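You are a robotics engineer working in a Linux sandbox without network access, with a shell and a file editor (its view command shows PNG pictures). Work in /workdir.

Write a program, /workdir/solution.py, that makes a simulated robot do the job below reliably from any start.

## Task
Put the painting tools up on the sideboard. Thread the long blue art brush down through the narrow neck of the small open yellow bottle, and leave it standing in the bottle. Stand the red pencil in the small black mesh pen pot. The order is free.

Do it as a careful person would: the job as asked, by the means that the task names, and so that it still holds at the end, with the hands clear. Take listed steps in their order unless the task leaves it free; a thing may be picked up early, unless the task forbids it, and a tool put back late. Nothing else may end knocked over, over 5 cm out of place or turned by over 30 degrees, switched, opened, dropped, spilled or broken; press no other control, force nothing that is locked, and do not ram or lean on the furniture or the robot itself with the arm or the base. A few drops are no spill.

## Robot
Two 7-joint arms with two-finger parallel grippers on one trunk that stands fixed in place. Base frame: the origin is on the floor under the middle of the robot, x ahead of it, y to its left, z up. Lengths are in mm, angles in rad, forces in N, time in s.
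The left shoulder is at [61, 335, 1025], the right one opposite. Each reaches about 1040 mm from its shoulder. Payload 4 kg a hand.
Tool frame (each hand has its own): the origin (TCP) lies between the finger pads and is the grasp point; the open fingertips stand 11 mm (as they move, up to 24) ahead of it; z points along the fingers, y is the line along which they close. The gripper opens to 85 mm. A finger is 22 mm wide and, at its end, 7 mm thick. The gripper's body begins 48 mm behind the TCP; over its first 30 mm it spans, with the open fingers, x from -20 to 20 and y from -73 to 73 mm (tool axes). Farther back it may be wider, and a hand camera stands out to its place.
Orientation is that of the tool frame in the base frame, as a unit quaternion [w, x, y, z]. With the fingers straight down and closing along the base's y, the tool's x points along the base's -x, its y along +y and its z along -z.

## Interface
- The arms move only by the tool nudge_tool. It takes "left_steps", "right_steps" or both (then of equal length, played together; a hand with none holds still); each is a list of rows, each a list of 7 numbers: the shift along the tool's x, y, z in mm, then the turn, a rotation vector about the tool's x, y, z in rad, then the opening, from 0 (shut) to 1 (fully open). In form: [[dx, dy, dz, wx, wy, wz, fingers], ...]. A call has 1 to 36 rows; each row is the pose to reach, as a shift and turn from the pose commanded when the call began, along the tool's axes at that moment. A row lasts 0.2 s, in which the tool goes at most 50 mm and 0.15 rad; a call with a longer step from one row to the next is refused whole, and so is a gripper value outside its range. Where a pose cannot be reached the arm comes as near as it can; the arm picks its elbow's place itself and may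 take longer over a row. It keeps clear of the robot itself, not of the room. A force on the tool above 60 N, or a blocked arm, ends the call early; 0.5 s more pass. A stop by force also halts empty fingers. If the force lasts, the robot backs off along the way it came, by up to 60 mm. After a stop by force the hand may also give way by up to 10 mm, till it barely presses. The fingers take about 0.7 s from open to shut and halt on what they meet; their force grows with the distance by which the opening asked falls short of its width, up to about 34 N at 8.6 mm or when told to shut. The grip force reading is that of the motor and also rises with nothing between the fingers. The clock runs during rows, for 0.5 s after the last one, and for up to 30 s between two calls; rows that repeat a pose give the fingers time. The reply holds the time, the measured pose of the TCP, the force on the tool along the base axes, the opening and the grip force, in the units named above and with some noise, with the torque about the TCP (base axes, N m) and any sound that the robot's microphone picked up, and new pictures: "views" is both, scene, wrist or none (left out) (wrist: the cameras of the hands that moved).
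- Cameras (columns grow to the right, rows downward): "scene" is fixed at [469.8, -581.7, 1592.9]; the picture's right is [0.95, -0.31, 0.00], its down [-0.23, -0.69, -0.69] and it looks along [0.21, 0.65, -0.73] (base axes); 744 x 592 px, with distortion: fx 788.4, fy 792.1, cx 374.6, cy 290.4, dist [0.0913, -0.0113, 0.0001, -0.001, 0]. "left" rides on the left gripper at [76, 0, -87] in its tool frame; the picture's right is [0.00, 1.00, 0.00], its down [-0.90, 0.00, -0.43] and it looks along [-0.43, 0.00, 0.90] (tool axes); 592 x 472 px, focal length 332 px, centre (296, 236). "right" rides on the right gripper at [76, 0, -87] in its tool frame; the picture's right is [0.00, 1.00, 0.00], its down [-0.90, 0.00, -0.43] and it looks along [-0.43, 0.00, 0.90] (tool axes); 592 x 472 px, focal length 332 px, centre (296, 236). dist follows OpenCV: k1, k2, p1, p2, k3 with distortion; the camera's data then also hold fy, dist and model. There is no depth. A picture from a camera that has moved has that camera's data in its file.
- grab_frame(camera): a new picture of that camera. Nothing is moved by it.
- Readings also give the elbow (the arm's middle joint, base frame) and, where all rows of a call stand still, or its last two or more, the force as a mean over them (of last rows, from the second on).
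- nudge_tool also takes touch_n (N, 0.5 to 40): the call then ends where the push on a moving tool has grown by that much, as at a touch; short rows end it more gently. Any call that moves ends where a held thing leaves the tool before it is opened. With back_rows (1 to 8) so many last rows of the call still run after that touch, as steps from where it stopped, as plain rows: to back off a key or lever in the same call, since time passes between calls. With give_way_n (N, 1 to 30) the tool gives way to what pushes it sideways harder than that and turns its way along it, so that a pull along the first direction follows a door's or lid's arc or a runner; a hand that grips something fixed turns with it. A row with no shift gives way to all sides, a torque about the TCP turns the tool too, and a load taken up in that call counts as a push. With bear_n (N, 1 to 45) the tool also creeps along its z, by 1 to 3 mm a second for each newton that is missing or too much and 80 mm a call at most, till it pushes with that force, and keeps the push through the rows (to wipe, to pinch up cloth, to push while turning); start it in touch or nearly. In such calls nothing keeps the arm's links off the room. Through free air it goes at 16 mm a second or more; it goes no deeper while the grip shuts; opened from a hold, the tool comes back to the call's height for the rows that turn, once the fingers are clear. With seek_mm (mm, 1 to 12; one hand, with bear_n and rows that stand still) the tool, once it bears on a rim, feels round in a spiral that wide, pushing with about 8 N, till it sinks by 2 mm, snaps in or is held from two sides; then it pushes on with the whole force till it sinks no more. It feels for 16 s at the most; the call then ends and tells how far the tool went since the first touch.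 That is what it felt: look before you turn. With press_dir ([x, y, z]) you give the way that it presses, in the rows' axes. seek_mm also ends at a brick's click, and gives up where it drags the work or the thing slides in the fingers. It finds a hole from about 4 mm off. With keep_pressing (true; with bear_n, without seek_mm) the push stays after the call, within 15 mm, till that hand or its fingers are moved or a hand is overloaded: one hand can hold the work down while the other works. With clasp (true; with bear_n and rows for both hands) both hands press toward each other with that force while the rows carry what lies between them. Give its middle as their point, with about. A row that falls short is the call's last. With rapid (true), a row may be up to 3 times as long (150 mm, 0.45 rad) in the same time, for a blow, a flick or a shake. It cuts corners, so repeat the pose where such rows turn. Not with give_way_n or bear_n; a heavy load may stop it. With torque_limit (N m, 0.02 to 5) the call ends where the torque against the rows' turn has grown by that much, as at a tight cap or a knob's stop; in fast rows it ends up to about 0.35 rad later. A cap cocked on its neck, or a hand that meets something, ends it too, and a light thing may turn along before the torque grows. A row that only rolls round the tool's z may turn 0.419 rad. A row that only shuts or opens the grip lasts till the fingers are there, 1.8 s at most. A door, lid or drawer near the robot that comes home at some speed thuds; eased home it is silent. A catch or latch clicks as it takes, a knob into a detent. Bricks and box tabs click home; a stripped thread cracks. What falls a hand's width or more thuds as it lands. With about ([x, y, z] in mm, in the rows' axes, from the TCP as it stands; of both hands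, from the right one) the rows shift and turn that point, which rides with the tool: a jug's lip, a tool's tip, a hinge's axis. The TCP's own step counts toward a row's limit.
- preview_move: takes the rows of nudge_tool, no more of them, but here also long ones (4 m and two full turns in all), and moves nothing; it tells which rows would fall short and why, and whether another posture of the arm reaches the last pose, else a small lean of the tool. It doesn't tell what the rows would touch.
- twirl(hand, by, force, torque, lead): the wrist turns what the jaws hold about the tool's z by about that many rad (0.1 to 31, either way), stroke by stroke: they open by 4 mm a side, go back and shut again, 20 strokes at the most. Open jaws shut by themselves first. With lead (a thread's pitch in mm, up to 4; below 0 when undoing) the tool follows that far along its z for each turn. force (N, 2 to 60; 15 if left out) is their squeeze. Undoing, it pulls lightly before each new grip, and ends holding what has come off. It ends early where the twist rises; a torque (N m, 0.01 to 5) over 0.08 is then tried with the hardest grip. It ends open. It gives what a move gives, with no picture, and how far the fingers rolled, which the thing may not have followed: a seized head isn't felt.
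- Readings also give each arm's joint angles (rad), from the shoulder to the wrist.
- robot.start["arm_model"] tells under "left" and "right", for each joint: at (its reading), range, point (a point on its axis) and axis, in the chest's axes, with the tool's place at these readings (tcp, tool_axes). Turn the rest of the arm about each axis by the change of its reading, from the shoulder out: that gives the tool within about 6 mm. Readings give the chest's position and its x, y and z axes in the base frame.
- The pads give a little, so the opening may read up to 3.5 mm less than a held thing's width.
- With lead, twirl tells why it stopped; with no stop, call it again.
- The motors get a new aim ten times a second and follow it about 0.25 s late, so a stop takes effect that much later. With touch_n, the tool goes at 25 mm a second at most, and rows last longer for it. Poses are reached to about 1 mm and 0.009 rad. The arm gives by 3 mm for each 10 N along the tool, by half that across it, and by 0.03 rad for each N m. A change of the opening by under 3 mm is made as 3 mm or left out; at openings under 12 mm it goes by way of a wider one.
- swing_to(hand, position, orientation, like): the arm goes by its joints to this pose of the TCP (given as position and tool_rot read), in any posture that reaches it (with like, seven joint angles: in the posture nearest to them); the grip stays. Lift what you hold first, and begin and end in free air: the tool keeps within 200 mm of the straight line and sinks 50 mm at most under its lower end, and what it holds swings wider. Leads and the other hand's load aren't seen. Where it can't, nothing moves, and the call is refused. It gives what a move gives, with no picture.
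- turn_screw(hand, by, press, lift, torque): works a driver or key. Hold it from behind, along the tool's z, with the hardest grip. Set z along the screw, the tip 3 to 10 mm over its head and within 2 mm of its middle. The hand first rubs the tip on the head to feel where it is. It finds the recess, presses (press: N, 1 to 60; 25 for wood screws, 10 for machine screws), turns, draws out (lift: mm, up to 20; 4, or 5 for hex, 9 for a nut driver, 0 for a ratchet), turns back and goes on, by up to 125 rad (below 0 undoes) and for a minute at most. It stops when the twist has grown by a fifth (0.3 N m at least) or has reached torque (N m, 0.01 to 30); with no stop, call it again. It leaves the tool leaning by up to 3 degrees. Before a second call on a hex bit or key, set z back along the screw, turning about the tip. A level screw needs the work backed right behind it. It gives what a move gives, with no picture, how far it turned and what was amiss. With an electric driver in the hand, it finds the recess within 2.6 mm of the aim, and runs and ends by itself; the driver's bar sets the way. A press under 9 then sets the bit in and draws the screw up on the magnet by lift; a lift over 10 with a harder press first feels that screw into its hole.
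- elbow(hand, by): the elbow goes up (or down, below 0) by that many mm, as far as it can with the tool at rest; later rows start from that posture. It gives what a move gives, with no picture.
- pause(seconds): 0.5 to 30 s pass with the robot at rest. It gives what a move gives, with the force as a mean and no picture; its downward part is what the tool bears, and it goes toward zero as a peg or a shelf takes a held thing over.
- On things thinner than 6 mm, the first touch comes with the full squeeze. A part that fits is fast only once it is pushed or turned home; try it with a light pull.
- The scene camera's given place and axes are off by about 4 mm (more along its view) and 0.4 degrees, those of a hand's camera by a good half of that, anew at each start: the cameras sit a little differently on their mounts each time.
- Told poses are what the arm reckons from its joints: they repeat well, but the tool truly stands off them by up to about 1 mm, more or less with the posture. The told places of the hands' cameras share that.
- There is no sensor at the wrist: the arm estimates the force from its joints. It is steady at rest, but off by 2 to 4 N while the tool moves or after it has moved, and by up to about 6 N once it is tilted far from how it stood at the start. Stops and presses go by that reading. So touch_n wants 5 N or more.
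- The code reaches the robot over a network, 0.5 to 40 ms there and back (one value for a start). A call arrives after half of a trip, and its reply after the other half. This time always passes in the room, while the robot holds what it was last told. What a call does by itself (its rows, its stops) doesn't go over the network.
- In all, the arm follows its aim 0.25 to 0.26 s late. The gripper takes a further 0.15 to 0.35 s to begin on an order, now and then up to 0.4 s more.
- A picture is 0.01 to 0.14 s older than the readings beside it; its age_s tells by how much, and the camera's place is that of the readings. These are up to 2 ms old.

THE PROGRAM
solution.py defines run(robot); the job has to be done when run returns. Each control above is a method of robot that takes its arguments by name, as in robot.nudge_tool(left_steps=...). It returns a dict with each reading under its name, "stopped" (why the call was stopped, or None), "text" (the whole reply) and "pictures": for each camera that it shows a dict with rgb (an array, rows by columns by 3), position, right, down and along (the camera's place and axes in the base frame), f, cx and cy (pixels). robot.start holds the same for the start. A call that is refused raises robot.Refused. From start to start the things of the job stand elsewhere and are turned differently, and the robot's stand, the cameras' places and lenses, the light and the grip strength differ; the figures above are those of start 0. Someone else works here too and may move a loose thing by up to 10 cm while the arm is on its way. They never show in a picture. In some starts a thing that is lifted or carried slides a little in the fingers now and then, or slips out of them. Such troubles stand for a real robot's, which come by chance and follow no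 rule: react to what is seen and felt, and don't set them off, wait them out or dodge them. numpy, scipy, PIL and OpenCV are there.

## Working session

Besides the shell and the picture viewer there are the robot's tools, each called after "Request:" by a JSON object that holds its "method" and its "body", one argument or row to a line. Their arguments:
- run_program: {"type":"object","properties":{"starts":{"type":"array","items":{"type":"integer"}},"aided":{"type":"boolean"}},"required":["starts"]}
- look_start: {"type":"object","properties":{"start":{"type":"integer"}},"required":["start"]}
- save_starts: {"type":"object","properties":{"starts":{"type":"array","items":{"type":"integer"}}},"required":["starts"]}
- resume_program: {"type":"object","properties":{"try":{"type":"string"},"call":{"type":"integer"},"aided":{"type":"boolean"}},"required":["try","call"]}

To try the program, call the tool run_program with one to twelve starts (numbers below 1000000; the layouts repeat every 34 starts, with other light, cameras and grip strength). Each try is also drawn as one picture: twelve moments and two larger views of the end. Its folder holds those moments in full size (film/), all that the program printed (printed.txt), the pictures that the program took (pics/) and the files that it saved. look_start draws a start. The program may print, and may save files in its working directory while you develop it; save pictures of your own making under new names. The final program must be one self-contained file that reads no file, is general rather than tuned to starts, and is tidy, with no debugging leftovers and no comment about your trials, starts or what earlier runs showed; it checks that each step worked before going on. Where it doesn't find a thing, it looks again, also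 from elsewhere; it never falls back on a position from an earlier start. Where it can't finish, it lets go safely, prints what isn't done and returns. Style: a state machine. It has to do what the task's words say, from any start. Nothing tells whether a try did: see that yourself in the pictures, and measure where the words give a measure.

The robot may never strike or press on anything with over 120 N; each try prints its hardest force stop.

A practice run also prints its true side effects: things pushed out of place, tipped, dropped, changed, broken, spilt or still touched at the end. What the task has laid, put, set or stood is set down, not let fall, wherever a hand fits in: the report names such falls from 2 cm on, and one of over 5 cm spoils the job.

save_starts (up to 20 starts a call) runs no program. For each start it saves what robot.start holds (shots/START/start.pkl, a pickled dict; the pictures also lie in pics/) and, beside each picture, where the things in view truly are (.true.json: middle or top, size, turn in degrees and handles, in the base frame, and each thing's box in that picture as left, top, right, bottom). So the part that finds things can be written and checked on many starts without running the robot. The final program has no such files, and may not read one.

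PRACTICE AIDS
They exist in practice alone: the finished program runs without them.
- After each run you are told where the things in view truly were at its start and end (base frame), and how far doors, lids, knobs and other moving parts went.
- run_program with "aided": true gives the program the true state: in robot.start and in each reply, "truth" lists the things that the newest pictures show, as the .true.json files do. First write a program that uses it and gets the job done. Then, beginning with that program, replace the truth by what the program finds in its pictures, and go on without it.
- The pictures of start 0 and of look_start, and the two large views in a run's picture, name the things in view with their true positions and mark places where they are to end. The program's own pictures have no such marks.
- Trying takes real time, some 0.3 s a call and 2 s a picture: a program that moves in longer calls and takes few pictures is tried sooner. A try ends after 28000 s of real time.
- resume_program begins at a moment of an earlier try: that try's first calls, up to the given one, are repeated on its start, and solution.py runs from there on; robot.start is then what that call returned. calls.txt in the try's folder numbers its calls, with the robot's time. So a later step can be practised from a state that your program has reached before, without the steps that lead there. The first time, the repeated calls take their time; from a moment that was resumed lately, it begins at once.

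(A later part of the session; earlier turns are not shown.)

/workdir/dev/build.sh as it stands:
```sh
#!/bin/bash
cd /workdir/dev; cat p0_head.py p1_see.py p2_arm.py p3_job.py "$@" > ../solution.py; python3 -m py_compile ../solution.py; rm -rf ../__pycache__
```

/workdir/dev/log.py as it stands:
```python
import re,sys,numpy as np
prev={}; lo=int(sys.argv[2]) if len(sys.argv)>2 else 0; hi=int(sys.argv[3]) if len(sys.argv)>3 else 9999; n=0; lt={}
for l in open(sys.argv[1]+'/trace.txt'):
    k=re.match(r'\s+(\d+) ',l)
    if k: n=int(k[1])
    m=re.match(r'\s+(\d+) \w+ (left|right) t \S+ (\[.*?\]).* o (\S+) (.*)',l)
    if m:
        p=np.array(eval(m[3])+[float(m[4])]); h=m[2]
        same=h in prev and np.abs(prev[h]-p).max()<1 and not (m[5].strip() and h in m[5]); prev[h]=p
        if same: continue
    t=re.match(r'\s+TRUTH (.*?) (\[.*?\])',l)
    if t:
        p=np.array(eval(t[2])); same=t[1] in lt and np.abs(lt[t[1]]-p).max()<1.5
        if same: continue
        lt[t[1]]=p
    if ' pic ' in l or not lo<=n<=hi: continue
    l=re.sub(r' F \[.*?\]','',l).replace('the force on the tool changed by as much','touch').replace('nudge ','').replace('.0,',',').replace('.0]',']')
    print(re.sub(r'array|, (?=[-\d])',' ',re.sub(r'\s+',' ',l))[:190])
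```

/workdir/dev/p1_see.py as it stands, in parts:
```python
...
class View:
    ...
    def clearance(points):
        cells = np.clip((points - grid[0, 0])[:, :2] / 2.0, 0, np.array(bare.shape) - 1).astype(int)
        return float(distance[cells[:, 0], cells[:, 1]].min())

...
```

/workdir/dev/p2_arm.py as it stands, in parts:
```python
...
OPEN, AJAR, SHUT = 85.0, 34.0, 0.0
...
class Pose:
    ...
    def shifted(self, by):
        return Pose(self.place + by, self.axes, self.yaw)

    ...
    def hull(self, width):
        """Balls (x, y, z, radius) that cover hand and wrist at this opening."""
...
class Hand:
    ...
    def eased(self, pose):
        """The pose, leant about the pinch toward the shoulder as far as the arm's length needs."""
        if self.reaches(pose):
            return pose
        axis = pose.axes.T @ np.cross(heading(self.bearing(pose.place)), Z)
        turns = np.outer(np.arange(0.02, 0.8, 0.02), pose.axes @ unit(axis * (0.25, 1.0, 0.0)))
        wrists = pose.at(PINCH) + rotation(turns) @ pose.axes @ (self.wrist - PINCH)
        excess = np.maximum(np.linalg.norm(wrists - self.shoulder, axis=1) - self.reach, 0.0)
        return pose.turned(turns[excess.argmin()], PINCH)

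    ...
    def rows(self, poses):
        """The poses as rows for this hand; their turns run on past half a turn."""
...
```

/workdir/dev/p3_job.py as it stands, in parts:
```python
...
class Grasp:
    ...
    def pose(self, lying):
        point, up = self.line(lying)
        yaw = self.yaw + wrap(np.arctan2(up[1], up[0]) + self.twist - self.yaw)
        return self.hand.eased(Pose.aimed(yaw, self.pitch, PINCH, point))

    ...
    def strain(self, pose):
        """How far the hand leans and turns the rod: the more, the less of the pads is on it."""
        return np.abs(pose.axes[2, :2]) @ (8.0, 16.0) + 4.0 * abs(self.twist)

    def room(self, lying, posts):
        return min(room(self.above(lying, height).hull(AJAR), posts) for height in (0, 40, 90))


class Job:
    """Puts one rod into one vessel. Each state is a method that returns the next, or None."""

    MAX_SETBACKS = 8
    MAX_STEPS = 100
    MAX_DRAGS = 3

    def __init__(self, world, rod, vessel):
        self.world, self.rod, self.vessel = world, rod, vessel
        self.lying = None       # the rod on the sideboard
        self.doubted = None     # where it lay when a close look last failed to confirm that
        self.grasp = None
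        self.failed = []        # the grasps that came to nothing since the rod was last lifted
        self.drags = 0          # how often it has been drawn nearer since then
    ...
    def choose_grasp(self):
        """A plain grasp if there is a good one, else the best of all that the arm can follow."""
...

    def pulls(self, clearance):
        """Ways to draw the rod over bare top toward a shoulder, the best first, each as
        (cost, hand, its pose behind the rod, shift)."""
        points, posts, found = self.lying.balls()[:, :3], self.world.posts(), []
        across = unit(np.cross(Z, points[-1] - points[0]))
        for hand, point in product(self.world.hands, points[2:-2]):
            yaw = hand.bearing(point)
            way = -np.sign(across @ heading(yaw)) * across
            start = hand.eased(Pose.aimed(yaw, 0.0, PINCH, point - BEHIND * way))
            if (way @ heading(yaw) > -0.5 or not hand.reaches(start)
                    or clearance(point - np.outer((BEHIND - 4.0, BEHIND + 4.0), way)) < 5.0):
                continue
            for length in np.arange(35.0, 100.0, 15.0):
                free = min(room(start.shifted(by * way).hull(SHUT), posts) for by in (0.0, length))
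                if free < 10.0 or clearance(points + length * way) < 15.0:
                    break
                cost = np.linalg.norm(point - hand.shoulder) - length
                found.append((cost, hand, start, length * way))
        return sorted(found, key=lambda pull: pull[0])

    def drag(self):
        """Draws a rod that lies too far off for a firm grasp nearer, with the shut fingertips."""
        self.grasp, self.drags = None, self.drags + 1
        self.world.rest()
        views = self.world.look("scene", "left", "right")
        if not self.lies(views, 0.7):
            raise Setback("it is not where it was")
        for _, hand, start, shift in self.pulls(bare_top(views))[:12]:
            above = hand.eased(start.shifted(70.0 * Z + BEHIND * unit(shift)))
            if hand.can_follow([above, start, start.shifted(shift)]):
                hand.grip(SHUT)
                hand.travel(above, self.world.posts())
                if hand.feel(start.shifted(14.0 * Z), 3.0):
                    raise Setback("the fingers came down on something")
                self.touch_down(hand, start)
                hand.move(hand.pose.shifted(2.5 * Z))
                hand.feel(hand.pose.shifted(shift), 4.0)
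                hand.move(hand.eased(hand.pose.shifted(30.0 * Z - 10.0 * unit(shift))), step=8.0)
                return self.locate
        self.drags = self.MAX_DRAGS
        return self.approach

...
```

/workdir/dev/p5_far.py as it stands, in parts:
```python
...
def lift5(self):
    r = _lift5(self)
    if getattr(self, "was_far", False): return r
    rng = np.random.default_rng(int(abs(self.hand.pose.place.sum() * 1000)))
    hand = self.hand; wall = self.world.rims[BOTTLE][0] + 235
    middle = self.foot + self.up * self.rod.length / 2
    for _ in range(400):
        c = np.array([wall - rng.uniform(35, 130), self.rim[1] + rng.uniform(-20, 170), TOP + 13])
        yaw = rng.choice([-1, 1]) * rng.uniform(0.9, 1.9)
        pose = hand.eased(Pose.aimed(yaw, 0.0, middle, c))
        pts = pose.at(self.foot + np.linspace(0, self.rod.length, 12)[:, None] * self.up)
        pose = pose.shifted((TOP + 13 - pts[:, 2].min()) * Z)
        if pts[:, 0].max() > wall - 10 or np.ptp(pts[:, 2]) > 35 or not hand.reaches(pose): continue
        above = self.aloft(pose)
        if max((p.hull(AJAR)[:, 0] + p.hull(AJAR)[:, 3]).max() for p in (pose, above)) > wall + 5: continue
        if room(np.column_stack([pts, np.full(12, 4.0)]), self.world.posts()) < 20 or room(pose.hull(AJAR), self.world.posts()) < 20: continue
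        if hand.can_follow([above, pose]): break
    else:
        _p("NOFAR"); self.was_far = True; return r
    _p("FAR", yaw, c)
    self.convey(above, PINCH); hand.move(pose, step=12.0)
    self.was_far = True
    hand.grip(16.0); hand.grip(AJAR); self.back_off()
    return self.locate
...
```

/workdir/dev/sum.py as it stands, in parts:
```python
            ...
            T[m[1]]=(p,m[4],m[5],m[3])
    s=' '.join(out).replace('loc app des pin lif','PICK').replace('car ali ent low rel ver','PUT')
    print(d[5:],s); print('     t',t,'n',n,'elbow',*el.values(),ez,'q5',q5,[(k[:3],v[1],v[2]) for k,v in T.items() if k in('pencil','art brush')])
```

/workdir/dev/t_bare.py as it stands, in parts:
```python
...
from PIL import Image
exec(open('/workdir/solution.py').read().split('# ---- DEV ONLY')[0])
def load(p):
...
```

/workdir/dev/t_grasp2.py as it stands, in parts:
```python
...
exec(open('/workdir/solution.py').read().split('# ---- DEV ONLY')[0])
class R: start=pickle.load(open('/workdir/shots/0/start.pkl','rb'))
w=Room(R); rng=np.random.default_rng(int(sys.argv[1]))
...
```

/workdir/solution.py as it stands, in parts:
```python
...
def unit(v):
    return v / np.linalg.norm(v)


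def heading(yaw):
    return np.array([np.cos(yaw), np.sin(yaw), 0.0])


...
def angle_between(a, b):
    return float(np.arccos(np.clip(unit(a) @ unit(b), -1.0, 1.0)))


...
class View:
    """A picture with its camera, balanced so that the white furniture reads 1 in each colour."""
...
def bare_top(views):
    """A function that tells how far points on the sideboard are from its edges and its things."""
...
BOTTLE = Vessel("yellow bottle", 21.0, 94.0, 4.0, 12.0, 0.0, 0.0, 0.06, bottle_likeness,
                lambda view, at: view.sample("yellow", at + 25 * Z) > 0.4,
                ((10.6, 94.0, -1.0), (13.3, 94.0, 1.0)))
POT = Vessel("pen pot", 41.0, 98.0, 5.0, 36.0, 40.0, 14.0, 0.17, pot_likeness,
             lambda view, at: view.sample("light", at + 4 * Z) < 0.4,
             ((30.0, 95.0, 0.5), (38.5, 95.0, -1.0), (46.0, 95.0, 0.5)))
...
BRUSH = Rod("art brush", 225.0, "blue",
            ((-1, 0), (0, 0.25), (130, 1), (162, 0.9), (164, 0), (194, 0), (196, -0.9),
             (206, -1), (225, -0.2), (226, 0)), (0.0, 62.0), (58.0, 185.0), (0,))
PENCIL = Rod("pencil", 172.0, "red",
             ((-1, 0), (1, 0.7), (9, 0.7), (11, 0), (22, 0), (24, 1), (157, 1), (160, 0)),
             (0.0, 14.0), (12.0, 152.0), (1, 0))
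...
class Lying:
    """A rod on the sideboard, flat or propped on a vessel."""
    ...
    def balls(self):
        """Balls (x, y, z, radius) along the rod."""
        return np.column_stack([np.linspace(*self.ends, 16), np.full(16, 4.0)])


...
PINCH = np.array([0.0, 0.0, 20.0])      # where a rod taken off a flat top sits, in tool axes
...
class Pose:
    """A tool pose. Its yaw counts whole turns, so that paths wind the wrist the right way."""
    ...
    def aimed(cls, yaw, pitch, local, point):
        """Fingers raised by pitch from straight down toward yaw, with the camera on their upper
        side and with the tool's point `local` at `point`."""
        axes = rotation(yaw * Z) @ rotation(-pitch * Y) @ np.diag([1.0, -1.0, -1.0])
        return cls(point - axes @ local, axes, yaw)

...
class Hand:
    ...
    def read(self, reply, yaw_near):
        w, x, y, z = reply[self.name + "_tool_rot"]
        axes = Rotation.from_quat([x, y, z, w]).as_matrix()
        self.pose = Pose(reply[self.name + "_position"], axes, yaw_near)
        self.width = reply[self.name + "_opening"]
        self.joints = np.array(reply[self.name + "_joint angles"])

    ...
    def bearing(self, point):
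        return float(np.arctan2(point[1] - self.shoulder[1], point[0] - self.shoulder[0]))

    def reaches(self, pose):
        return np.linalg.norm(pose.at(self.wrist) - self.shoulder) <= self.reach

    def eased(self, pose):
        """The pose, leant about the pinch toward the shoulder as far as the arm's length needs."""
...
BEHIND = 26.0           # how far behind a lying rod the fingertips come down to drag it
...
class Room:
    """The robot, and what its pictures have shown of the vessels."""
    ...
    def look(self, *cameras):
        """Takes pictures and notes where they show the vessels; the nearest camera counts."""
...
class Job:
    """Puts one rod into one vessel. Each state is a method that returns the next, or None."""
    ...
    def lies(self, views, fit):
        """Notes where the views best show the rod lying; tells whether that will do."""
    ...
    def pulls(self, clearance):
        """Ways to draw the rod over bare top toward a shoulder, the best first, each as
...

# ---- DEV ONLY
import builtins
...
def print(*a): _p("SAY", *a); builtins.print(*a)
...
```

```bash
cd /workdir && cat > dev/t_pull.py <<'E'
import sys,json,glob,pickle
from PIL import Image
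exec(open('/workdir/solution.py').read().split('# ---- DEV ONLY')[0])
def load(p):
    d=json.load(open(p.replace('.png','.json'))); d['rgb']=np.array(Image.open(p).convert('RGB')); return d
class R: start=pickle.load(open('/workdir/shots/0/start.pkl','rb'))
w=Room(R); fs=sorted(glob.glob(sys.argv[1]+'/pics/*.png'))[-3:]
pics={f.split('_')[-1][:-4]:load(f) for f in fs}
w.view=lambda c: View(pics[c]); V=w.look('scene','left','right'); c=bare_top(V)
for rod,ves in ((PENCIL,POT),(BRUSH,BOTTLE)):
    j=Job(w,rod,ves); j.lies(V,0.7); print(j.lying.ends.round(), len(j.pulls(c)))
    points=j.lying.balls()[:,:3]; across=unit(np.cross(Z,points[-1]-points[0]))
    for hand,point in product(w.hands,points[2:-2:4]):
        yaw=hand.bearing(point); way=-np.sign(across@heading(yaw))*across
        st=hand.eased(Pose.aimed(yaw,0,PINCH,point-BEHIND*way))
        print(hand.name,point.round(),'%.2f'%(way@heading(yaw)),hand.reaches(st),'lean %.2f'%angle_between(st.axes[:,2],-Z),'land %.0f'%c(point-np.outer((BEHIND-4,BEHIND+4),way)),'path',[round(c(points+l*way)) for l in (35,50,65)])
E
python3 dev/t_pull.py runs/022_start94; python3 dev/log.py runs/022_start74 72 79 | grep -v "standing_fit" | sed -E 's/ el \[[^]]*\]//' | cut -c1-120;  python3 dev/log.py runs/022_start77 117 124 | grep -v "standing_fit" | sed -E 's/ el \[[^]]*\]//' | cut -c1-120
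```

```text
[[ 986. -203.  804.]
 [ 952.  -34.  804.]] 0
left [ 981. -180.  804.] -0.76 False lean 0.78 land 13 path [29, 43, 57]
left [ 972. -135.  804.] -0.78 False lean 0.78 land 11 path [29, 43, 57]
left [963. -90. 804.] -0.80 False lean 0.78 land 13 path [29, 43, 57]
right [ 981. -180.  804.] -1.00 False lean 0.78 land 13 path [29, 43, 57]
right [ 972. -135.  804.] -1.00 False lean 0.78 land 11 path [29, 43, 57]
right [963. -90. 804.] -1.00 False lean 0.78 land 13 path [29, 43, 57]
[[939.  13. 804.]
 [998. 230. 804.]] 0
left [947.  42. 804.] -1.00 False lean 0.78 land 8 path [32, 47, 63]
left [963. 100. 804.] -1.00 False lean 0.78 land 7 path [32, 47, 63]
left [979. 158. 804.] -1.00 False lean 0.78 land 5 path [32, 47, 63]
right [947.  42. 804.] -0.79 False lean 0.78 land 8 path [32, 47, 63]
right [963. 100. 804.] -0.76 False lean 0.78 land 7 path [32, 47, 63]
right [979. 158. 804.] -0.73 False lean 0.78 land 5 path [32, 47, 63]
 find_lying ([[793 -104.8], [827 -273.4]] 0.97) 
STATE pencil pinch 
 73 right t 114.7 [797.9 -144.2 835.6] q [0.2 1.2 -0.1 0.4 -0 1.3 1.3] o 34.4 
 74 right t 118.0 [797.6 -144.4 826.8] q [0.2 1.3 -0.1 0.4 -0 1.3 1.3] o 34.4 stopped in row 14 (right hand): touch as w
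 find_lying ([[823.6 -257.7], [789.8 -89]] 0.82) 
 lying_fit 0.8948921931453018 
 78 right t 121.0 [798.8 -143.9 831.6] q [0.2 1.2 -0.1 0.4 -0 1.3 1.3] o 0.0 
 TRUTH pencil [802 -190 804] -89.0 55 [798 809] 
SAY The pencil: the fingers shut on nothing that fits. 
STATE pencil recover 
 79 right t 122.9 [798.7 -144 831.7] q [0.2 1.2 -0.1 0.4 -0 1.3 1.3] o 33.9 
 TRUTH pencil [797 -190 804] -89.0 126 [798 809] 
 find_lying ([[835.3 -235.6], [790.7 -69.5]] 0.99) 
STATE pencil pinch 
 118 right t 181.7 [797.6 -108.3 835] q [0.2 1.2 -0.1 0.4 -0 1.3 1.4] o 33.9 
 119 right t 184.4 [797.3 -108.7 826.5] q [0.2 1.2 -0.1 0.4 -0 1.3 1.4] o 33.9 stopped in row 11 (right hand): touch as 
 find_lying ([[787.9 -58.3], [832 -224.6]] 0.79) 
 lying_fit 0.9038744902140692 
 123 right t 187.4 [798.7 -108.4 830.6] q [0.2 1.2 -0.1 0.4 -0 1.3 1.3] o 0.0 
 TRUTH pencil [807 -153 804] 91.0 32 [798 809] 
SAY The pencil: the fingers shut on nothing that fits. 
STATE pencil recover 
 124 right t 189.3 [798.6 -108.4 830.7] q [0.2 1.2 -0.1 0.4 -0 1.3 1.3] o 33.9 
```

```bash
cd /workdir && sed -i 's/np.arange(0.02, 0.8, 0.02)/np.arange(0.02, 1.0, 0.02)/' dev/p2_arm.py && sed -i 's/@ (8.0, 16.0) +/@ (8.0, 26.0) +/' dev/p3_job.py && sed -i 's/self.rim\[1\] + rng.uniform(-20, 170)/self.rim[1] + rng.uniform(70 if self.rod is PENCIL else -20, 170)/' dev/p5_far.py && dev/build.sh && grep -n "0.02, 1.0\|8.0, 26.0" solution.py && cat > dev/t_same.py <<'E'
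import sys,pickle
class R: start=pickle.load(open('/workdir/shots/0/start.pkl','rb'))
out=[]
for f in ('/workdir/dev/old/solution_final_v1.py','/workdir/solution.py'):
    import types; m=types.ModuleType('m'); sys.modules['m']=m; exec(open(f).read().split('# ---- DEV ONLY')[0],m.__dict__); np=m.np
    w=m.Room(R); rows=[]
    for h in w.hands: h.can_follow=lambda g: True
    for sh in ([0,0,0],[0,-100,0],[0,-50,0],[0,50,0],[0,100,0],[50,-50,0]):
        sh=np.array(sh,float); w.rims={m.BOTTLE:np.array([720,20,894.])+sh,m.POT:np.array([750,-220,898.])+sh}
        for rod,ves,c in ((m.PENCIL,m.POT,(680,-120,804)),(m.BRUSH,m.BOTTLE,(700,170,804))):
            w.filled={m.POT:m.PENCIL} if rod is m.BRUSH else {}
            for mv in ((0,0,0),(100,0,0),(70,-50,0) if rod is m.BRUSH else (70,70,0)):
                d=m.X if rod is m.BRUSH else m.X
                j=m.Job(w,rod,ves); cc=c+sh+mv; j.lying=m.Lying(np.array([cc-d*rod.length/2,cc+d*rod.length/2]),1)
                g=j.choose_grasp(); p=g.pose(j.lying)
                rows.append((tuple(sh[:2].astype(int).tolist()),rod.name[-6:],mv[:2],g.hand.name,g.foot,float(g.hold),g.twist,g.pitch,*np.abs(p.axes[2,:2]).round(2).tolist(),round(float(g.strain(p)),1) if hasattr(g,'strain') else None))
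    out.append(rows)
print(len(out[0]),'cases; max strain',max(r[-1] for r in out[1]))
for a,b in zip(*out):
    if a[:-1]!=b[:-1] or b[-1]>4: print(a[:-1],'->',b[3:])
E
python3 dev/t_same.py; python3 dev/t_pull.py runs/022_start94 | grep -v "^left\|^right"; dev/build.sh p9_dev.py p5_far.py
```

```text
542:        turns = np.outer(np.arange(0.02, 1.0, 0.02), pose.axes @ unit(axis * (0.25, 1.0, 0.0)))
763:        return np.abs(pose.axes[2, :2]) @ (8.0, 26.0) + 4.0 * abs(self.twist)
36 cases; max strain 3.2
((50, -50), 'pencil', (100, 0), 'right', 1, 150.0, -0.5, 0.0, 0.04, 0.01) -> ('right', 1, 150.0, 0.0, -0.3, 0.3, 0.0, 2.4)
((50, -50), ' brush', (100, 0), 'left', 1, 135.0, 0.0, 0.0, 0.26, 0.02) -> ('left', 1, 135.0, 0.0, -0.3, 0.3, 0.0, 2.4)
[[ 986. -203.  804.]
 [ 952.  -34.  804.]] 40
[[939.  13. 804.]
 [998. 230. 804.]] 40
```

Request:
{"method": "run_program", "body": {
  "starts": [94,128,162,79,96,69],
  "aided": true
}}

```text
start 94: the program ran to its end; ended at 358 s after 258 calls; force stops 0; side effects: none; picture: runs/023_start94/film.png
truly, at the start (base frame, mm): pencil middle [730.0, -170.0, 804.0], turned 0.0 degrees; pen pot middle [800.0, -270.0, 849.0], turned 0.0 degrees; art brush middle [750.0, 120.0, 805.0], turned 0.0 degrees; gum bottle middle [770.0, -30.0, 847.0], turned 0.0 degrees; index card middle [670.0, 250.0, 800.0], turned -86.0 degrees
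truly, at the end (base frame, mm): pencil middle [828.0, -260.0, 889.0], turned -158.0 degrees; pen pot middle [800.0, -270.0, 849.0], turned 0.0 degrees; art brush middle [872.0, 73.0, 804.0], turned 70.0 degrees; gum bottle middle [770.0, -30.0, 847.0], turned 0.0 degrees; index card middle [670.0, 250.0, 800.0], turned -86.0 degrees; rubber stamp middle [690.0, 410.0, 839.0], turned -80.0 degrees; sponge middle [680.0, -450.0, 816.0]; spray bottle trigger middle [894.0, -456.0, 1025.0], turned to -0.0 degrees (shut 0.0, open 20.0)
truly, parts that move: spray bottle trigger turns from 0 (shut) to 20 (open) degrees: -0 at the start, -0 to -0 on the way, -0 at the end; top sideboard drawer slides from 0 (shut) to 308 (open) mm: 0 at the start, 0 to 0 on the way, 0 at the end; right sideboard door turns from 0 (shut) to 108 (open) degrees: 0 at the start, 0 to 0 on the way, 0 at the end; middle sideboard drawer slides from 0 (shut) to 308 (open) mm: 0 at the start, 0 to 0 on the way, 0 at the end
The art brush: there is no way to take hold of it.
The art brush: there is no way to take hold of it.
The art brush: there is no way to take hold of it.
The art brush: there is no way to take hold of it.
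The art brush: there is no way to take hold of it.
The art brush: there is no way to take hold of it.
The art brush: there is no way to take hold of it.
The art brush: there is no way to take hold of it.
The art brush: there is no way to take hold of it.
The art brush: there is no way to take hold of it.
The art brush: there is no way to take hold of it.
The art brush: there is no way to take hold of it.
The art brush: there is no way to take hold of it.
The art brush: there is no way to take hold of it.
The art brush: there is no way to take hold of it.
The art brush: there is no way to take hold of it.
The art brush: there is no way to take hold of it.
The art brush: there is no way to take hold of it.
Done: the pencil stands in the pen pot.
Not done: the art brush does not stand in the yellow bottle.

start 128: the program ran to its end; ended at 426 s after 281 calls; force stops 0; side effects: none; picture: runs/023_start128/film.png
truly, at the start (base frame, mm): pencil middle [730.0, -170.0, 804.0], turned 0.0 degrees; pen pot middle [800.0, -270.0, 849.0], turned 0.0 degrees; art brush middle [750.0, 120.0, 805.0], turned 0.0 degrees; gum bottle middle [770.0, -30.0, 847.0], turned 0.0 degrees; index card middle [670.0, 250.0, 800.0], turned -86.0 degrees
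truly, at the end (base frame, mm): pencil middle [829.0, -261.0, 889.0], turned -151.0 degrees; pen pot middle [800.0, -270.0, 849.0], turned 0.0 degrees; art brush middle [778.0, -37.0, 916.0], turned -53.0 degrees; gum bottle middle [770.0, -30.0, 847.0], turned 0.0 degrees; index card middle [670.0, 250.0, 800.0], turned -86.0 degrees; rubber stamp middle [690.0, 410.0, 839.0], turned -80.0 degrees; sponge middle [680.0, -450.0, 816.0]; spray bottle trigger middle [894.0, -456.0, 1025.0], turned to -0.0 degrees (shut 0.0, open 20.0)
truly, parts that move: spray bottle trigger turns from 0 (shut) to 20 (open) degrees: -0 at the start, -0 to -0 on the way, -0 at the end; top sideboard drawer slides from 0 (shut) to 308 (open) mm: 0 at the start, 0 to 0 on the way, 0 at the end; right sideboard door turns from 0 (shut) to 108 (open) degrees: 0 at the start, 0 to 0 on the way, 0 at the end; middle sideboard drawer slides from 0 (shut) to 308 (open) mm: 0 at the start, 0 to 0 on the way, 0 at the end; parcel scale tare button slides from 0 (shut) to 2 (open) mm: -0 at the start, -0 to -0 on the way, -0 at the end
Done: the pencil stands in the pen pot.
Done: the art brush stands in the yellow bottle.

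start 162: the program ran to its end; ended at 528 s after 367 calls; force stops 0; side effects: none; picture: runs/023_start162/film.png
truly, at the start (base frame, mm): pencil middle [730.0, -170.0, 804.0], turned 0.0 degrees; pen pot middle [800.0, -270.0, 849.0], turned 0.0 degrees; art brush middle [750.0, 120.0, 805.0], turned 0.0 degrees; gum bottle middle [770.0, -30.0, 847.0], turned 0.0 degrees; index card middle [670.0, 250.0, 800.0], turned -86.0 degrees
truly, at the end (base frame, mm): pencil middle [829.0, -258.0, 889.0], turned -160.0 degrees; pen pot middle [801.0, -270.0, 849.0], turned 0.0 degrees; art brush middle [777.0, -37.0, 916.0], turned -36.0 degrees; gum bottle middle [770.0, -30.0, 847.0], turned 0.0 degrees; index card middle [670.0, 250.0, 800.0], turned -86.0 degrees; rubber stamp middle [690.0, 410.0, 839.0], turned -80.0 degrees; sponge middle [680.0, -450.0, 816.0]; spray bottle trigger middle [894.0, -456.0, 1025.0], turned to -0.0 degrees (shut 0.0, open 20.0)
truly, parts that move: spray bottle trigger turns from 0 (shut) to 20 (open) degrees: -0 at the start, -0 to -0 on the way, -0 at the end; top sideboard drawer slides from 0 (shut) to 308 (open) mm: 0 at the start, 0 to 0 on the way, 0 at the end; right sideboard door turns from 0 (shut) to 108 (open) degrees: 0 at the start, 0 to 0 on the way, 0 at the end; middle sideboard drawer slides from 0 (shut) to 308 (open) mm: 0 at the start, 0 to 0 on the way, 0 at the end
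The pencil: it left the fingers.
The art brush: it left the fingers.
Done: the pencil stands in the pen pot.
Done: the art brush stands in the yellow bottle.

start 79: the program ran to its end; ended at 400 s after 259 calls; force stops 0; side effects: none; picture: runs/023_start79/film.png
truly, at the start (base frame, mm): pencil middle [680.0, -220.0, 804.0], turned 0.0 degrees; pen pot middle [750.0, -320.0, 849.0], turned 0.0 degrees; art brush middle [700.0, 70.0, 805.0], turned 0.0 degrees; gum bottle middle [720.0, -80.0, 847.0], turned 0.0 degrees
truly, at the end (base frame, mm): pencil middle [779.0, -311.0, 889.0], turned -162.0 degrees; pen pot middle [750.0, -321.0, 849.0], turned 0.0 degrees; art brush middle [727.0, -88.0, 913.0], turned -41.0 degrees; gum bottle middle [719.0, -79.0, 847.0], turned 0.0 degrees; rubber stamp middle [640.0, 360.0, 839.0], turned -80.0 degrees; index card middle [620.0, 200.0, 800.0], turned -86.0 degrees; spray bottle trigger middle [844.0, -506.0, 1025.0], turned to -0.0 degrees (shut 0.0, open 20.0); sponge middle [630.0, -500.0, 816.0]; ink pad middle [790.0, 360.0, 808.0], turned -90.0 degrees
truly, parts that move: spray bottle trigger turns from 0 (shut) to 20 (open) degrees: -0 at the start, -0 to -0 on the way, -0 at the end; top sideboard drawer slides from 0 (shut) to 308 (open) mm: 0 at the start, 0 to 0 on the way, 0 at the end; right sideboard door turns from 0 (shut) to 108 (open) degrees: 0 at the start, 0 to 0 on the way, 0 at the end; middle sideboard drawer slides from 0 (shut) to 308 (open) mm: 0 at the start, 0 to 0 on the way, 0 at the end
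Done: the pencil stands in the pen pot.
Done: the art brush stands in the yellow bottle.

start 96: the program ran to its end; ended at 612 s after 423 calls; force stops 0; side effects: none; picture: runs/023_start96/film.png
truly, at the start (base frame, mm): pencil middle [680.0, -20.0, 804.0], turned 0.0 degrees; pen pot middle [750.0, -120.0, 849.0], turned 0.0 degrees; art brush middle [700.0, 270.0, 805.0], turned 0.0 degrees; gum bottle middle [720.0, 120.0, 847.0], turned 0.0 degrees; sponge middle [630.0, -300.0, 816.0]; spray bottle trigger middle [844.0, -306.0, 1025.0], turned to -0.0 degrees (shut 0.0, open 20.0)
truly, at the end (base frame, mm): pencil middle [771.0, -142.0, 889.0], turned -47.0 degrees; pen pot middle [750.0, -120.0, 849.0], turned 0.0 degrees; art brush middle [919.0, 152.0, 803.0], turned 93.0 degrees; gum bottle middle [720.0, 120.0, 847.0], turned 0.0 degrees; spray bottle trigger middle [844.0, -306.0, 1025.0], turned to -0.0 degrees (shut 0.0, open 20.0); sponge middle [630.0, -300.0, 816.0]; index card middle [620.0, 400.0, 800.0], turned -86.0 degrees; spray bottle middle [850.0, -270.0, 935.0], turned 80.0 degrees
truly, parts that move: spray bottle trigger turns from 0 (shut) to 20 (open) degrees: -0 at the start, -0 to -0 on the way, -0 at the end; top sideboard drawer slides from 0 (shut) to 308 (open) mm: 0 at the start, 0 to 0 on the way, 0 at the end; right sideboard door turns from 0 (shut) to 108 (open) degrees: 0 at the start, 0 to 0 on the way, 0 at the end; middle sideboard drawer slides from 0 (shut) to 308 (open) mm: 0 at the start, 0 to 0 on the way, 0 at the end
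The pencil: it left the fingers.
The pencil: it left the fingers.
The pencil: it left the fingers.
The pencil: it left the fingers.
The art brush: it left the fingers.
The art brush: it left the fingers.
The art brush: it left the fingers.
The art brush: the fingers came down on something.
The art brush: the fingers came down on something.
The art brush: the fingers came down on something.
The art brush: there is no way to take hold of it.
The art brush: there is no way to take hold of it.
The art brush: there is no way to take hold of it.
The art brush: there is no way to take hold of it.
The art brush: there is no way to take hold of it.
The art brush: there is no way to take hold of it.
The art brush: there is no way to take hold of it.
The art brush: there is no way to take hold of it.
The art brush: there is no way to take hold of it.
The art brush: there is no way to take hold of it.
The art brush: there is no way to take hold of it.
The art brush: there is no way to take hold of it.
Done: the pencil stands in the pen pot.
Not done: the art brush does not stand in the yellow bottle.

start 69: the program ran to its end; ended at 377 s after 249 calls; force stops 0; side effects: none; picture: runs/023_start69/film.png
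truly, at the start (base frame, mm): pencil middle [680.0, -120.0, 804.0], turned 0.0 degrees; pen pot middle [750.0, -220.0, 849.0], turned 0.0 degrees; art brush middle [700.0, 170.0, 805.0], turned 0.0 degrees; gum bottle middle [720.0, 20.0, 847.0], turned 0.0 degrees
truly, at the end (base frame, mm): pencil middle [778.0, -209.0, 889.0], turned -152.0 degrees; pen pot middle [749.0, -220.0, 849.0], turned 0.0 degrees; art brush middle [726.0, 15.0, 916.0], turned -45.0 degrees; gum bottle middle [719.0, 21.0, 847.0], turned 0.0 degrees; index card middle [620.0, 300.0, 800.0], turned -86.0 degrees; spray bottle trigger middle [844.0, -406.0, 1025.0], turned to -0.0 degrees (shut 0.0, open 20.0); sponge middle [630.0, -400.0, 816.0]; rubber stamp middle [640.0, 460.0, 839.0], turned -80.0 degrees; spray bottle middle [850.0, -370.0, 935.0], turned 80.0 degrees
truly, parts that move: spray bottle trigger turns from 0 (shut) to 20 (open) degrees: -0 at the start, -0 to -0 on the way, -0 at the end; top sideboard drawer slides from 0 (shut) to 308 (open) mm: 0 at the start, 0 to 0 on the way, 0 at the end; right sideboard door turns from 0 (shut) to 108 (open) degrees: 0 at the start, 0 to 0 on the way, 0 at the end; middle sideboard drawer slides from 0 (shut) to 308 (open) mm: 0 at the start, 0 to 0 on the way, 0 at the end
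Done: the pencil stands in the pen pot.
Done: the art brush stands in the yellow bottle.
```

```bash
cd /workdir && python3 dev/sum.py runs/023* | grep -v "^     t " | sed -E 's/(rec loc app <[0-9]+ there is no way to take hold of it> )+/NOWAY.. /g; s/art brush moved/b/g; s/pencil moved/p/g; s/app des pin/adp/g; s/loc app dra/DRAG/g' | cut -c1-800; grep -n "FAR" runs/023_start96/trace.txt runs/023_start94/trace.txt | cut -c1-100
```

```text
023_start128 loc app des {12 p [ 51 -33   0]} adp lif FAR loc [pencil [ 897 -198  804] -77.0] app dra {58 p [-15  -5   0]} DRAG app des adp {92 p [10  6  0]} lif PUT (1.00) PICK FAR loc [ brush [926 102 805] 75.0] app dra {176 b [-15   4   0]} DRAG {193 b [-75  16   0]} DRAG {211 b [-32  -4  -2]} PICK PUT (1.00) chk (1.00) chk (1.00)
023_start162 loc adp {15 p [40 40  0]} adp lif FAR loc [pencil [ 877 -126  804] -76.0] app dra {64 p [-24  -6   0]} DRAG app des app des adp {122 p [-24 -13   0]} lif lay <129 SLIP> rec loc [pencil [ 699 -139  804] -45.0] adp lif PUT (0.96) PICK FAR loc [ brush [951  85 805] -110.0] app dra {235 b [-32  13  -1]} DRAG {252 b [-17  21   1]} PICK car ali lay <296 SLIP> rec loc [ brush [666  58 805] -93.0] adp lif PUT (1.00) chk (1.00) chk (1.00)
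023_start69 loc app des {12 p [ 63 -45   0]} adp lif FAR loc [pencil [904 -69 804] 85.0] app dra {62 p [-56  18   0]} loc app des adp {93 p [ 11 -12   0]} lif PUT (0.92) PICK FAR loc [ brush [863 158 805] 84.0] app dra {179 b [-19  -7   0]} PICK PUT (1.00) chk (1.00) chk (1.00)
023_start79 PICK FAR loc [pencil [ 839 -197  804] -73.0] app dra {45 p [-23 -11   0]} loc app des adp lif PUT (0.92) PICK FAR loc [ brush [879 -45 805] 68.0] adp adp lif lay PICK PUT (1.00) chk (1.00) chk (1.00)
023_start94 PICK FAR loc [pencil [ 926 -170  804] -77.0] app dra {44 p [-48 -16   0]} DRAG {62 p [-10  -5   0]} loc app des adp {93 p [20 23  1]} lif PUT (0.96) PICK FAR loc [ brush [924  54 805] 71.0] app dra {177 b [-27   9   0]} DRAG {194 b [-25  10  -1]} DRAG app <204 there is no way to take hold of it> NOWAY.. giv chk (1.00) loc app <234 there is no way to take hold of it> NOWAY.. giv <258 the art brush does not stand in th>
023_start96 PICK <22 SLIP> rec loc [pencil [679 -25 804] 0.0] app des {37 p [46 67  0]} adp lif FAR <63 SLIP> rec loc [pencil [626  43 804] 4.0] adp lif FAR loc [pencil [912  50 804] 112.0] app dra {113 p [-64 -38   0]} DRAG {131 p [-16 -21   0]} PICK <155 SLIP> rec loc [pencil [832  -9 804] 155.0] adp lif <180 SLIP> rec loc [pencil [833 -11 804] 155.0] adp lif PUT (0.88) PICK FAR <269 SLIP> rec loc [ brush [880 170 805] 89.0] app dra PICK <312 SLIP> rec loc [ brush [873 170 804] 135.0] adp lif FAR <340 SLIP> rec loc [ brush [919 152 803] 93.0] app dra <355 the fingers came down on something> rec DRAG <368 the fingers came down on something> rec DRAG <381 the fingers came down on something> NOWAY.. giv chk (1.00) loc app <399 there is no way to take hold of it> NOWAY.. giv <423 the art bru
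runs/023_start96/trace.txt:136:FAR -1.1727941004514346 [877.973  50.415 813.   ]
runs/023_start96/trace.txt:196:FAR -1.2341174966441726 [910.699  50.374 813.   ]
runs/023_start96/trace.txt:613:FAR 1.4809178908192893 [865.119 160.478 813.   ]
runs/023_start96/trace.txt:774:FAR 1.5708563314023736 [900.275 168.008 813.   ]
runs/023_start94/trace.txt:55:FAR 1.7909635468454888 [ 924.552 -171.345  813.   ]
runs/023_start94/trace.txt:370:FAR 1.2467409292722538 [919.378  57.241 813.   ]
```

```bash
cd /workdir && python3 dev/log.py runs/023_start96 352 356 | grep -v "find_\|standing_fit" | sed -E 's/ el \[[^]]*\]//' | cut -c1-110; grep -E "^ +(354|355|367|368) nudge left" runs/023_start96/trace.txt | sed -E 's/ q \[[^]]*\] el \[[^]]*\]//' | cut -c1-100
```

```text
 353 left t 533.2 [509.5 275 1159.8] q [-0 -0.2 0 2.1 -0.5 0.5 0.6] o 0.0 
 354 left t 536.7 [908.6 239.1 891] q [0.2 1.1 0.2 0.6 -0.3 0.9 0.1] o 0.0 
 355 left t 541.2 [931 240.8 842.6] q [0.1 1.3 0.2 0.5 -0.3 0.8 0.1] o 0.0 stopped in row 20 (left hand): touc
SAY The art brush: the fingers came down on something. 
STATE art brush recover 
STATE art brush locate 
 356 left t 543.5 [928.8 242.2 1097.6] q [0.1 1 0.2 0.4 -0.2 1 0.1] o 0.0 
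    354 nudge left t 536.7 [908.6, 239.1, 891.0] F [-1.1, -1.1, 0.7] o 0.0 
    355 nudge left t 541.2 [931.0, 240.8, 842.6] F [-3.2, -2.1, 0.8] o 0.0 stopped in row 20 (left h
    367 nudge left t 558.5 [909.9, 239.0, 890.9] F [-3.1, -1.6, 1.2] o 0.0 
    368 nudge left t 563.2 [932.2, 238.8, 844.1] F [-4.3, -2.3, 1.1] o 0.0 stopped in row 21 (left h
```

```bash
cd /workdir && python3 - <<'E'
p='dev/p3_job.py'; s=open(p).read()
a=s.index('    def pulls(self'); b=s.index('    def drag(self')
s=s[:a]+'''    def pulls(self, clearance):
        """Ways to draw the rod over bare top toward a shoulder, each as (cost, hand, its pose
        behind the rod, shift), the best first. Leaning far keeps the camera off the wall."""
        balls, posts, found = self.lying.balls(), self.world.posts(), []
        points = balls[:, :3]
        across = unit(np.cross(Z, points[-1] - points[0]))
        for hand, point, pitch in product(self.world.hands, points[2:-2], (0.8, 0.0)):
            yaw = hand.bearing(point)
            way = -np.sign(across @ heading(yaw)) * across
            start = hand.eased(Pose.aimed(yaw, pitch, PINCH, point - BEHIND * way))
            if (way @ heading(yaw) > -0.5 or not hand.reaches(start)
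                    or clearance(point - np.outer((BEHIND - 4.0, BEHIND + 4.0), way)) < 5.0):
                continue
            led = points[np.linalg.norm(points - point, axis=1) < 75.0]     # the rest can trail
            for length in np.arange(35.0, 100.0, 15.0):
                free = min(room(start.shifted(by * way).hull(SHUT), posts) for by in (0.0, length))
                if (free < 10.0 or clearance(led + length * way) < 15.0
                        or room(balls + np.append(0.4 * length * way, 0.0), posts) < 0.0):
                    break
                cost = np.linalg.norm(point - hand.shoulder) - 2.0 * length - 40.0 * pitch
                found.append((cost, hand, start, length * way))
        return sorted(found, key=lambda pull: pull[0])

'''+s[b:]
s=s.replace("MAX_DRAGS = 3","MAX_DRAGS = 4")
open(p,'w').write(s)
E
dev/build.sh p9_dev.py; awk 'length>100' dev/p3_job.py | wc -l
```

```text
0
```

Request:
{"method": "resume_program", "body": {
  "try": "023_start96",
  "call": 358,
  "aided": true
}}

```text
start 96: the program ran to its end; ended at 831 s after 184 calls; force stops 0; side effects: none; picture: runs/024_start96/film.png
truly, at the start (base frame, mm): pencil middle [680.0, -20.0, 804.0], turned 0.0 degrees; pen pot middle [750.0, -120.0, 849.0], turned 0.0 degrees; art brush middle [700.0, 270.0, 805.0], turned 0.0 degrees; gum bottle middle [720.0, 120.0, 847.0], turned 0.0 degrees; sponge middle [630.0, -300.0, 816.0]; spray bottle trigger middle [844.0, -306.0, 1025.0], turned to -0.0 degrees (shut 0.0, open 20.0)
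truly, at the end (base frame, mm): pencil middle [770.0, -142.0, 889.0], turned -47.0 degrees; pen pot middle [749.0, -120.0, 849.0], turned 0.0 degrees; art brush middle [725.0, 118.0, 916.0], turned -41.0 degrees; gum bottle middle [718.0, 123.0, 847.0], turned 0.0 degrees; spray bottle trigger middle [844.0, -306.0, 1025.0], turned to -0.0 degrees (shut 0.0, open 20.0); sponge middle [630.0, -300.0, 816.0]; index card middle [620.0, 400.0, 800.0], turned -86.0 degrees; spray bottle middle [850.0, -270.0, 935.0], turned 80.0 degrees
truly, parts that move: spray bottle trigger turns from 0 (shut) to 20 (open) degrees: -0 at the start, -0 to -0 on the way, -0 at the end; top sideboard drawer slides from 0 (shut) to 308 (open) mm: 0 at the start, 0 to 0 on the way, 0 at the end; right sideboard door turns from 0 (shut) to 108 (open) degrees: 0 at the start, 0 to 0 on the way, 0 at the end; middle sideboard drawer slides from 0 (shut) to 308 (open) mm: 0 at the start, 0 to 0 on the way, 0 at the end
The art brush: it left the fingers.
The art brush: it left the fingers.
Done: the pencil stands in the pen pot.
Done: the art brush stands in the yellow bottle.
```

Request:
{"method": "resume_program", "body": {
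  "try": "023_start94",
  "call": 204,
  "aided": true
}}

```text
start 94: the program ran to its end; ended at 480 s after 105 calls; force stops 0; side effects: none; picture: runs/025_start94/film.png
truly, at the start (base frame, mm): pencil middle [730.0, -170.0, 804.0], turned 0.0 degrees; pen pot middle [800.0, -270.0, 849.0], turned 0.0 degrees; art brush middle [750.0, 120.0, 805.0], turned 0.0 degrees; gum bottle middle [770.0, -30.0, 847.0], turned 0.0 degrees; index card middle [670.0, 250.0, 800.0], turned -86.0 degrees
truly, at the end (base frame, mm): pencil middle [828.0, -259.0, 889.0], turned -159.0 degrees; pen pot middle [800.0, -270.0, 849.0], turned 0.0 degrees; art brush middle [777.0, -37.0, 916.0], turned -30.0 degrees; gum bottle middle [770.0, -29.0, 847.0], turned 0.0 degrees; index card middle [670.0, 250.0, 800.0], turned -86.0 degrees; rubber stamp middle [690.0, 410.0, 839.0], turned -80.0 degrees; sponge middle [680.0, -450.0, 816.0]; spray bottle trigger middle [894.0, -456.0, 1025.0], turned to -0.0 degrees (shut 0.0, open 20.0)
truly, parts that move: spray bottle trigger turns from 0 (shut) to 20 (open) degrees: -0 at the start, -0 to -0 on the way, -0 at the end; top sideboard drawer slides from 0 (shut) to 308 (open) mm: 0 at the start, 0 to 0 on the way, 0 at the end; right sideboard door turns from 0 (shut) to 108 (open) degrees: 0 at the start, 0 to 0 on the way, 0 at the end; middle sideboard drawer slides from 0 (shut) to 308 (open) mm: 0 at the start, 0 to 0 on the way, 0 at the end
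Done: the pencil stands in the pen pot.
Done: the art brush stands in the yellow bottle.
```

```bash
cd /workdir && cat > dev/s.sh <<'E'
#!/bin/bash
python3 /workdir/dev/sum.py "$@" | grep -v "^     t " | sed -E 's/(rec loc app <[0-9]+ there is no way to take hold of it> )+/NOWAY.. /g; s/art brush moved/b/g; s/pencil moved/p/g; s/app des pin/adp/g; s/loc app dra/DRAG/g' | cut -c1-700
E
chmod +x dev/s.sh; dev/s.sh runs/024* runs/025*
```

```text
024_start96 loc (1.00) DRAG {17 b [-28 -14  -1]} PICK <41 SLIP> rec loc [ brush [898 179 804] 121.0] adp lif {65 b [0 4 0]} <65 SLIP> rec loc [ brush [897 182 805] 122.0] adp lif car ali lay PICK PUT (1.00) chk (1.00) chk (1.00)
025_start94 loc (0.96) DRAG {17 b [-31  22   1]} DRAG {35 b [-45  37   0]} PICK PUT (1.00) chk (1.00) chk (1.00)
```

```bash
cd /workdir && dev/build.sh p9_dev.py p5_far.py
```

```text
(no output)
```

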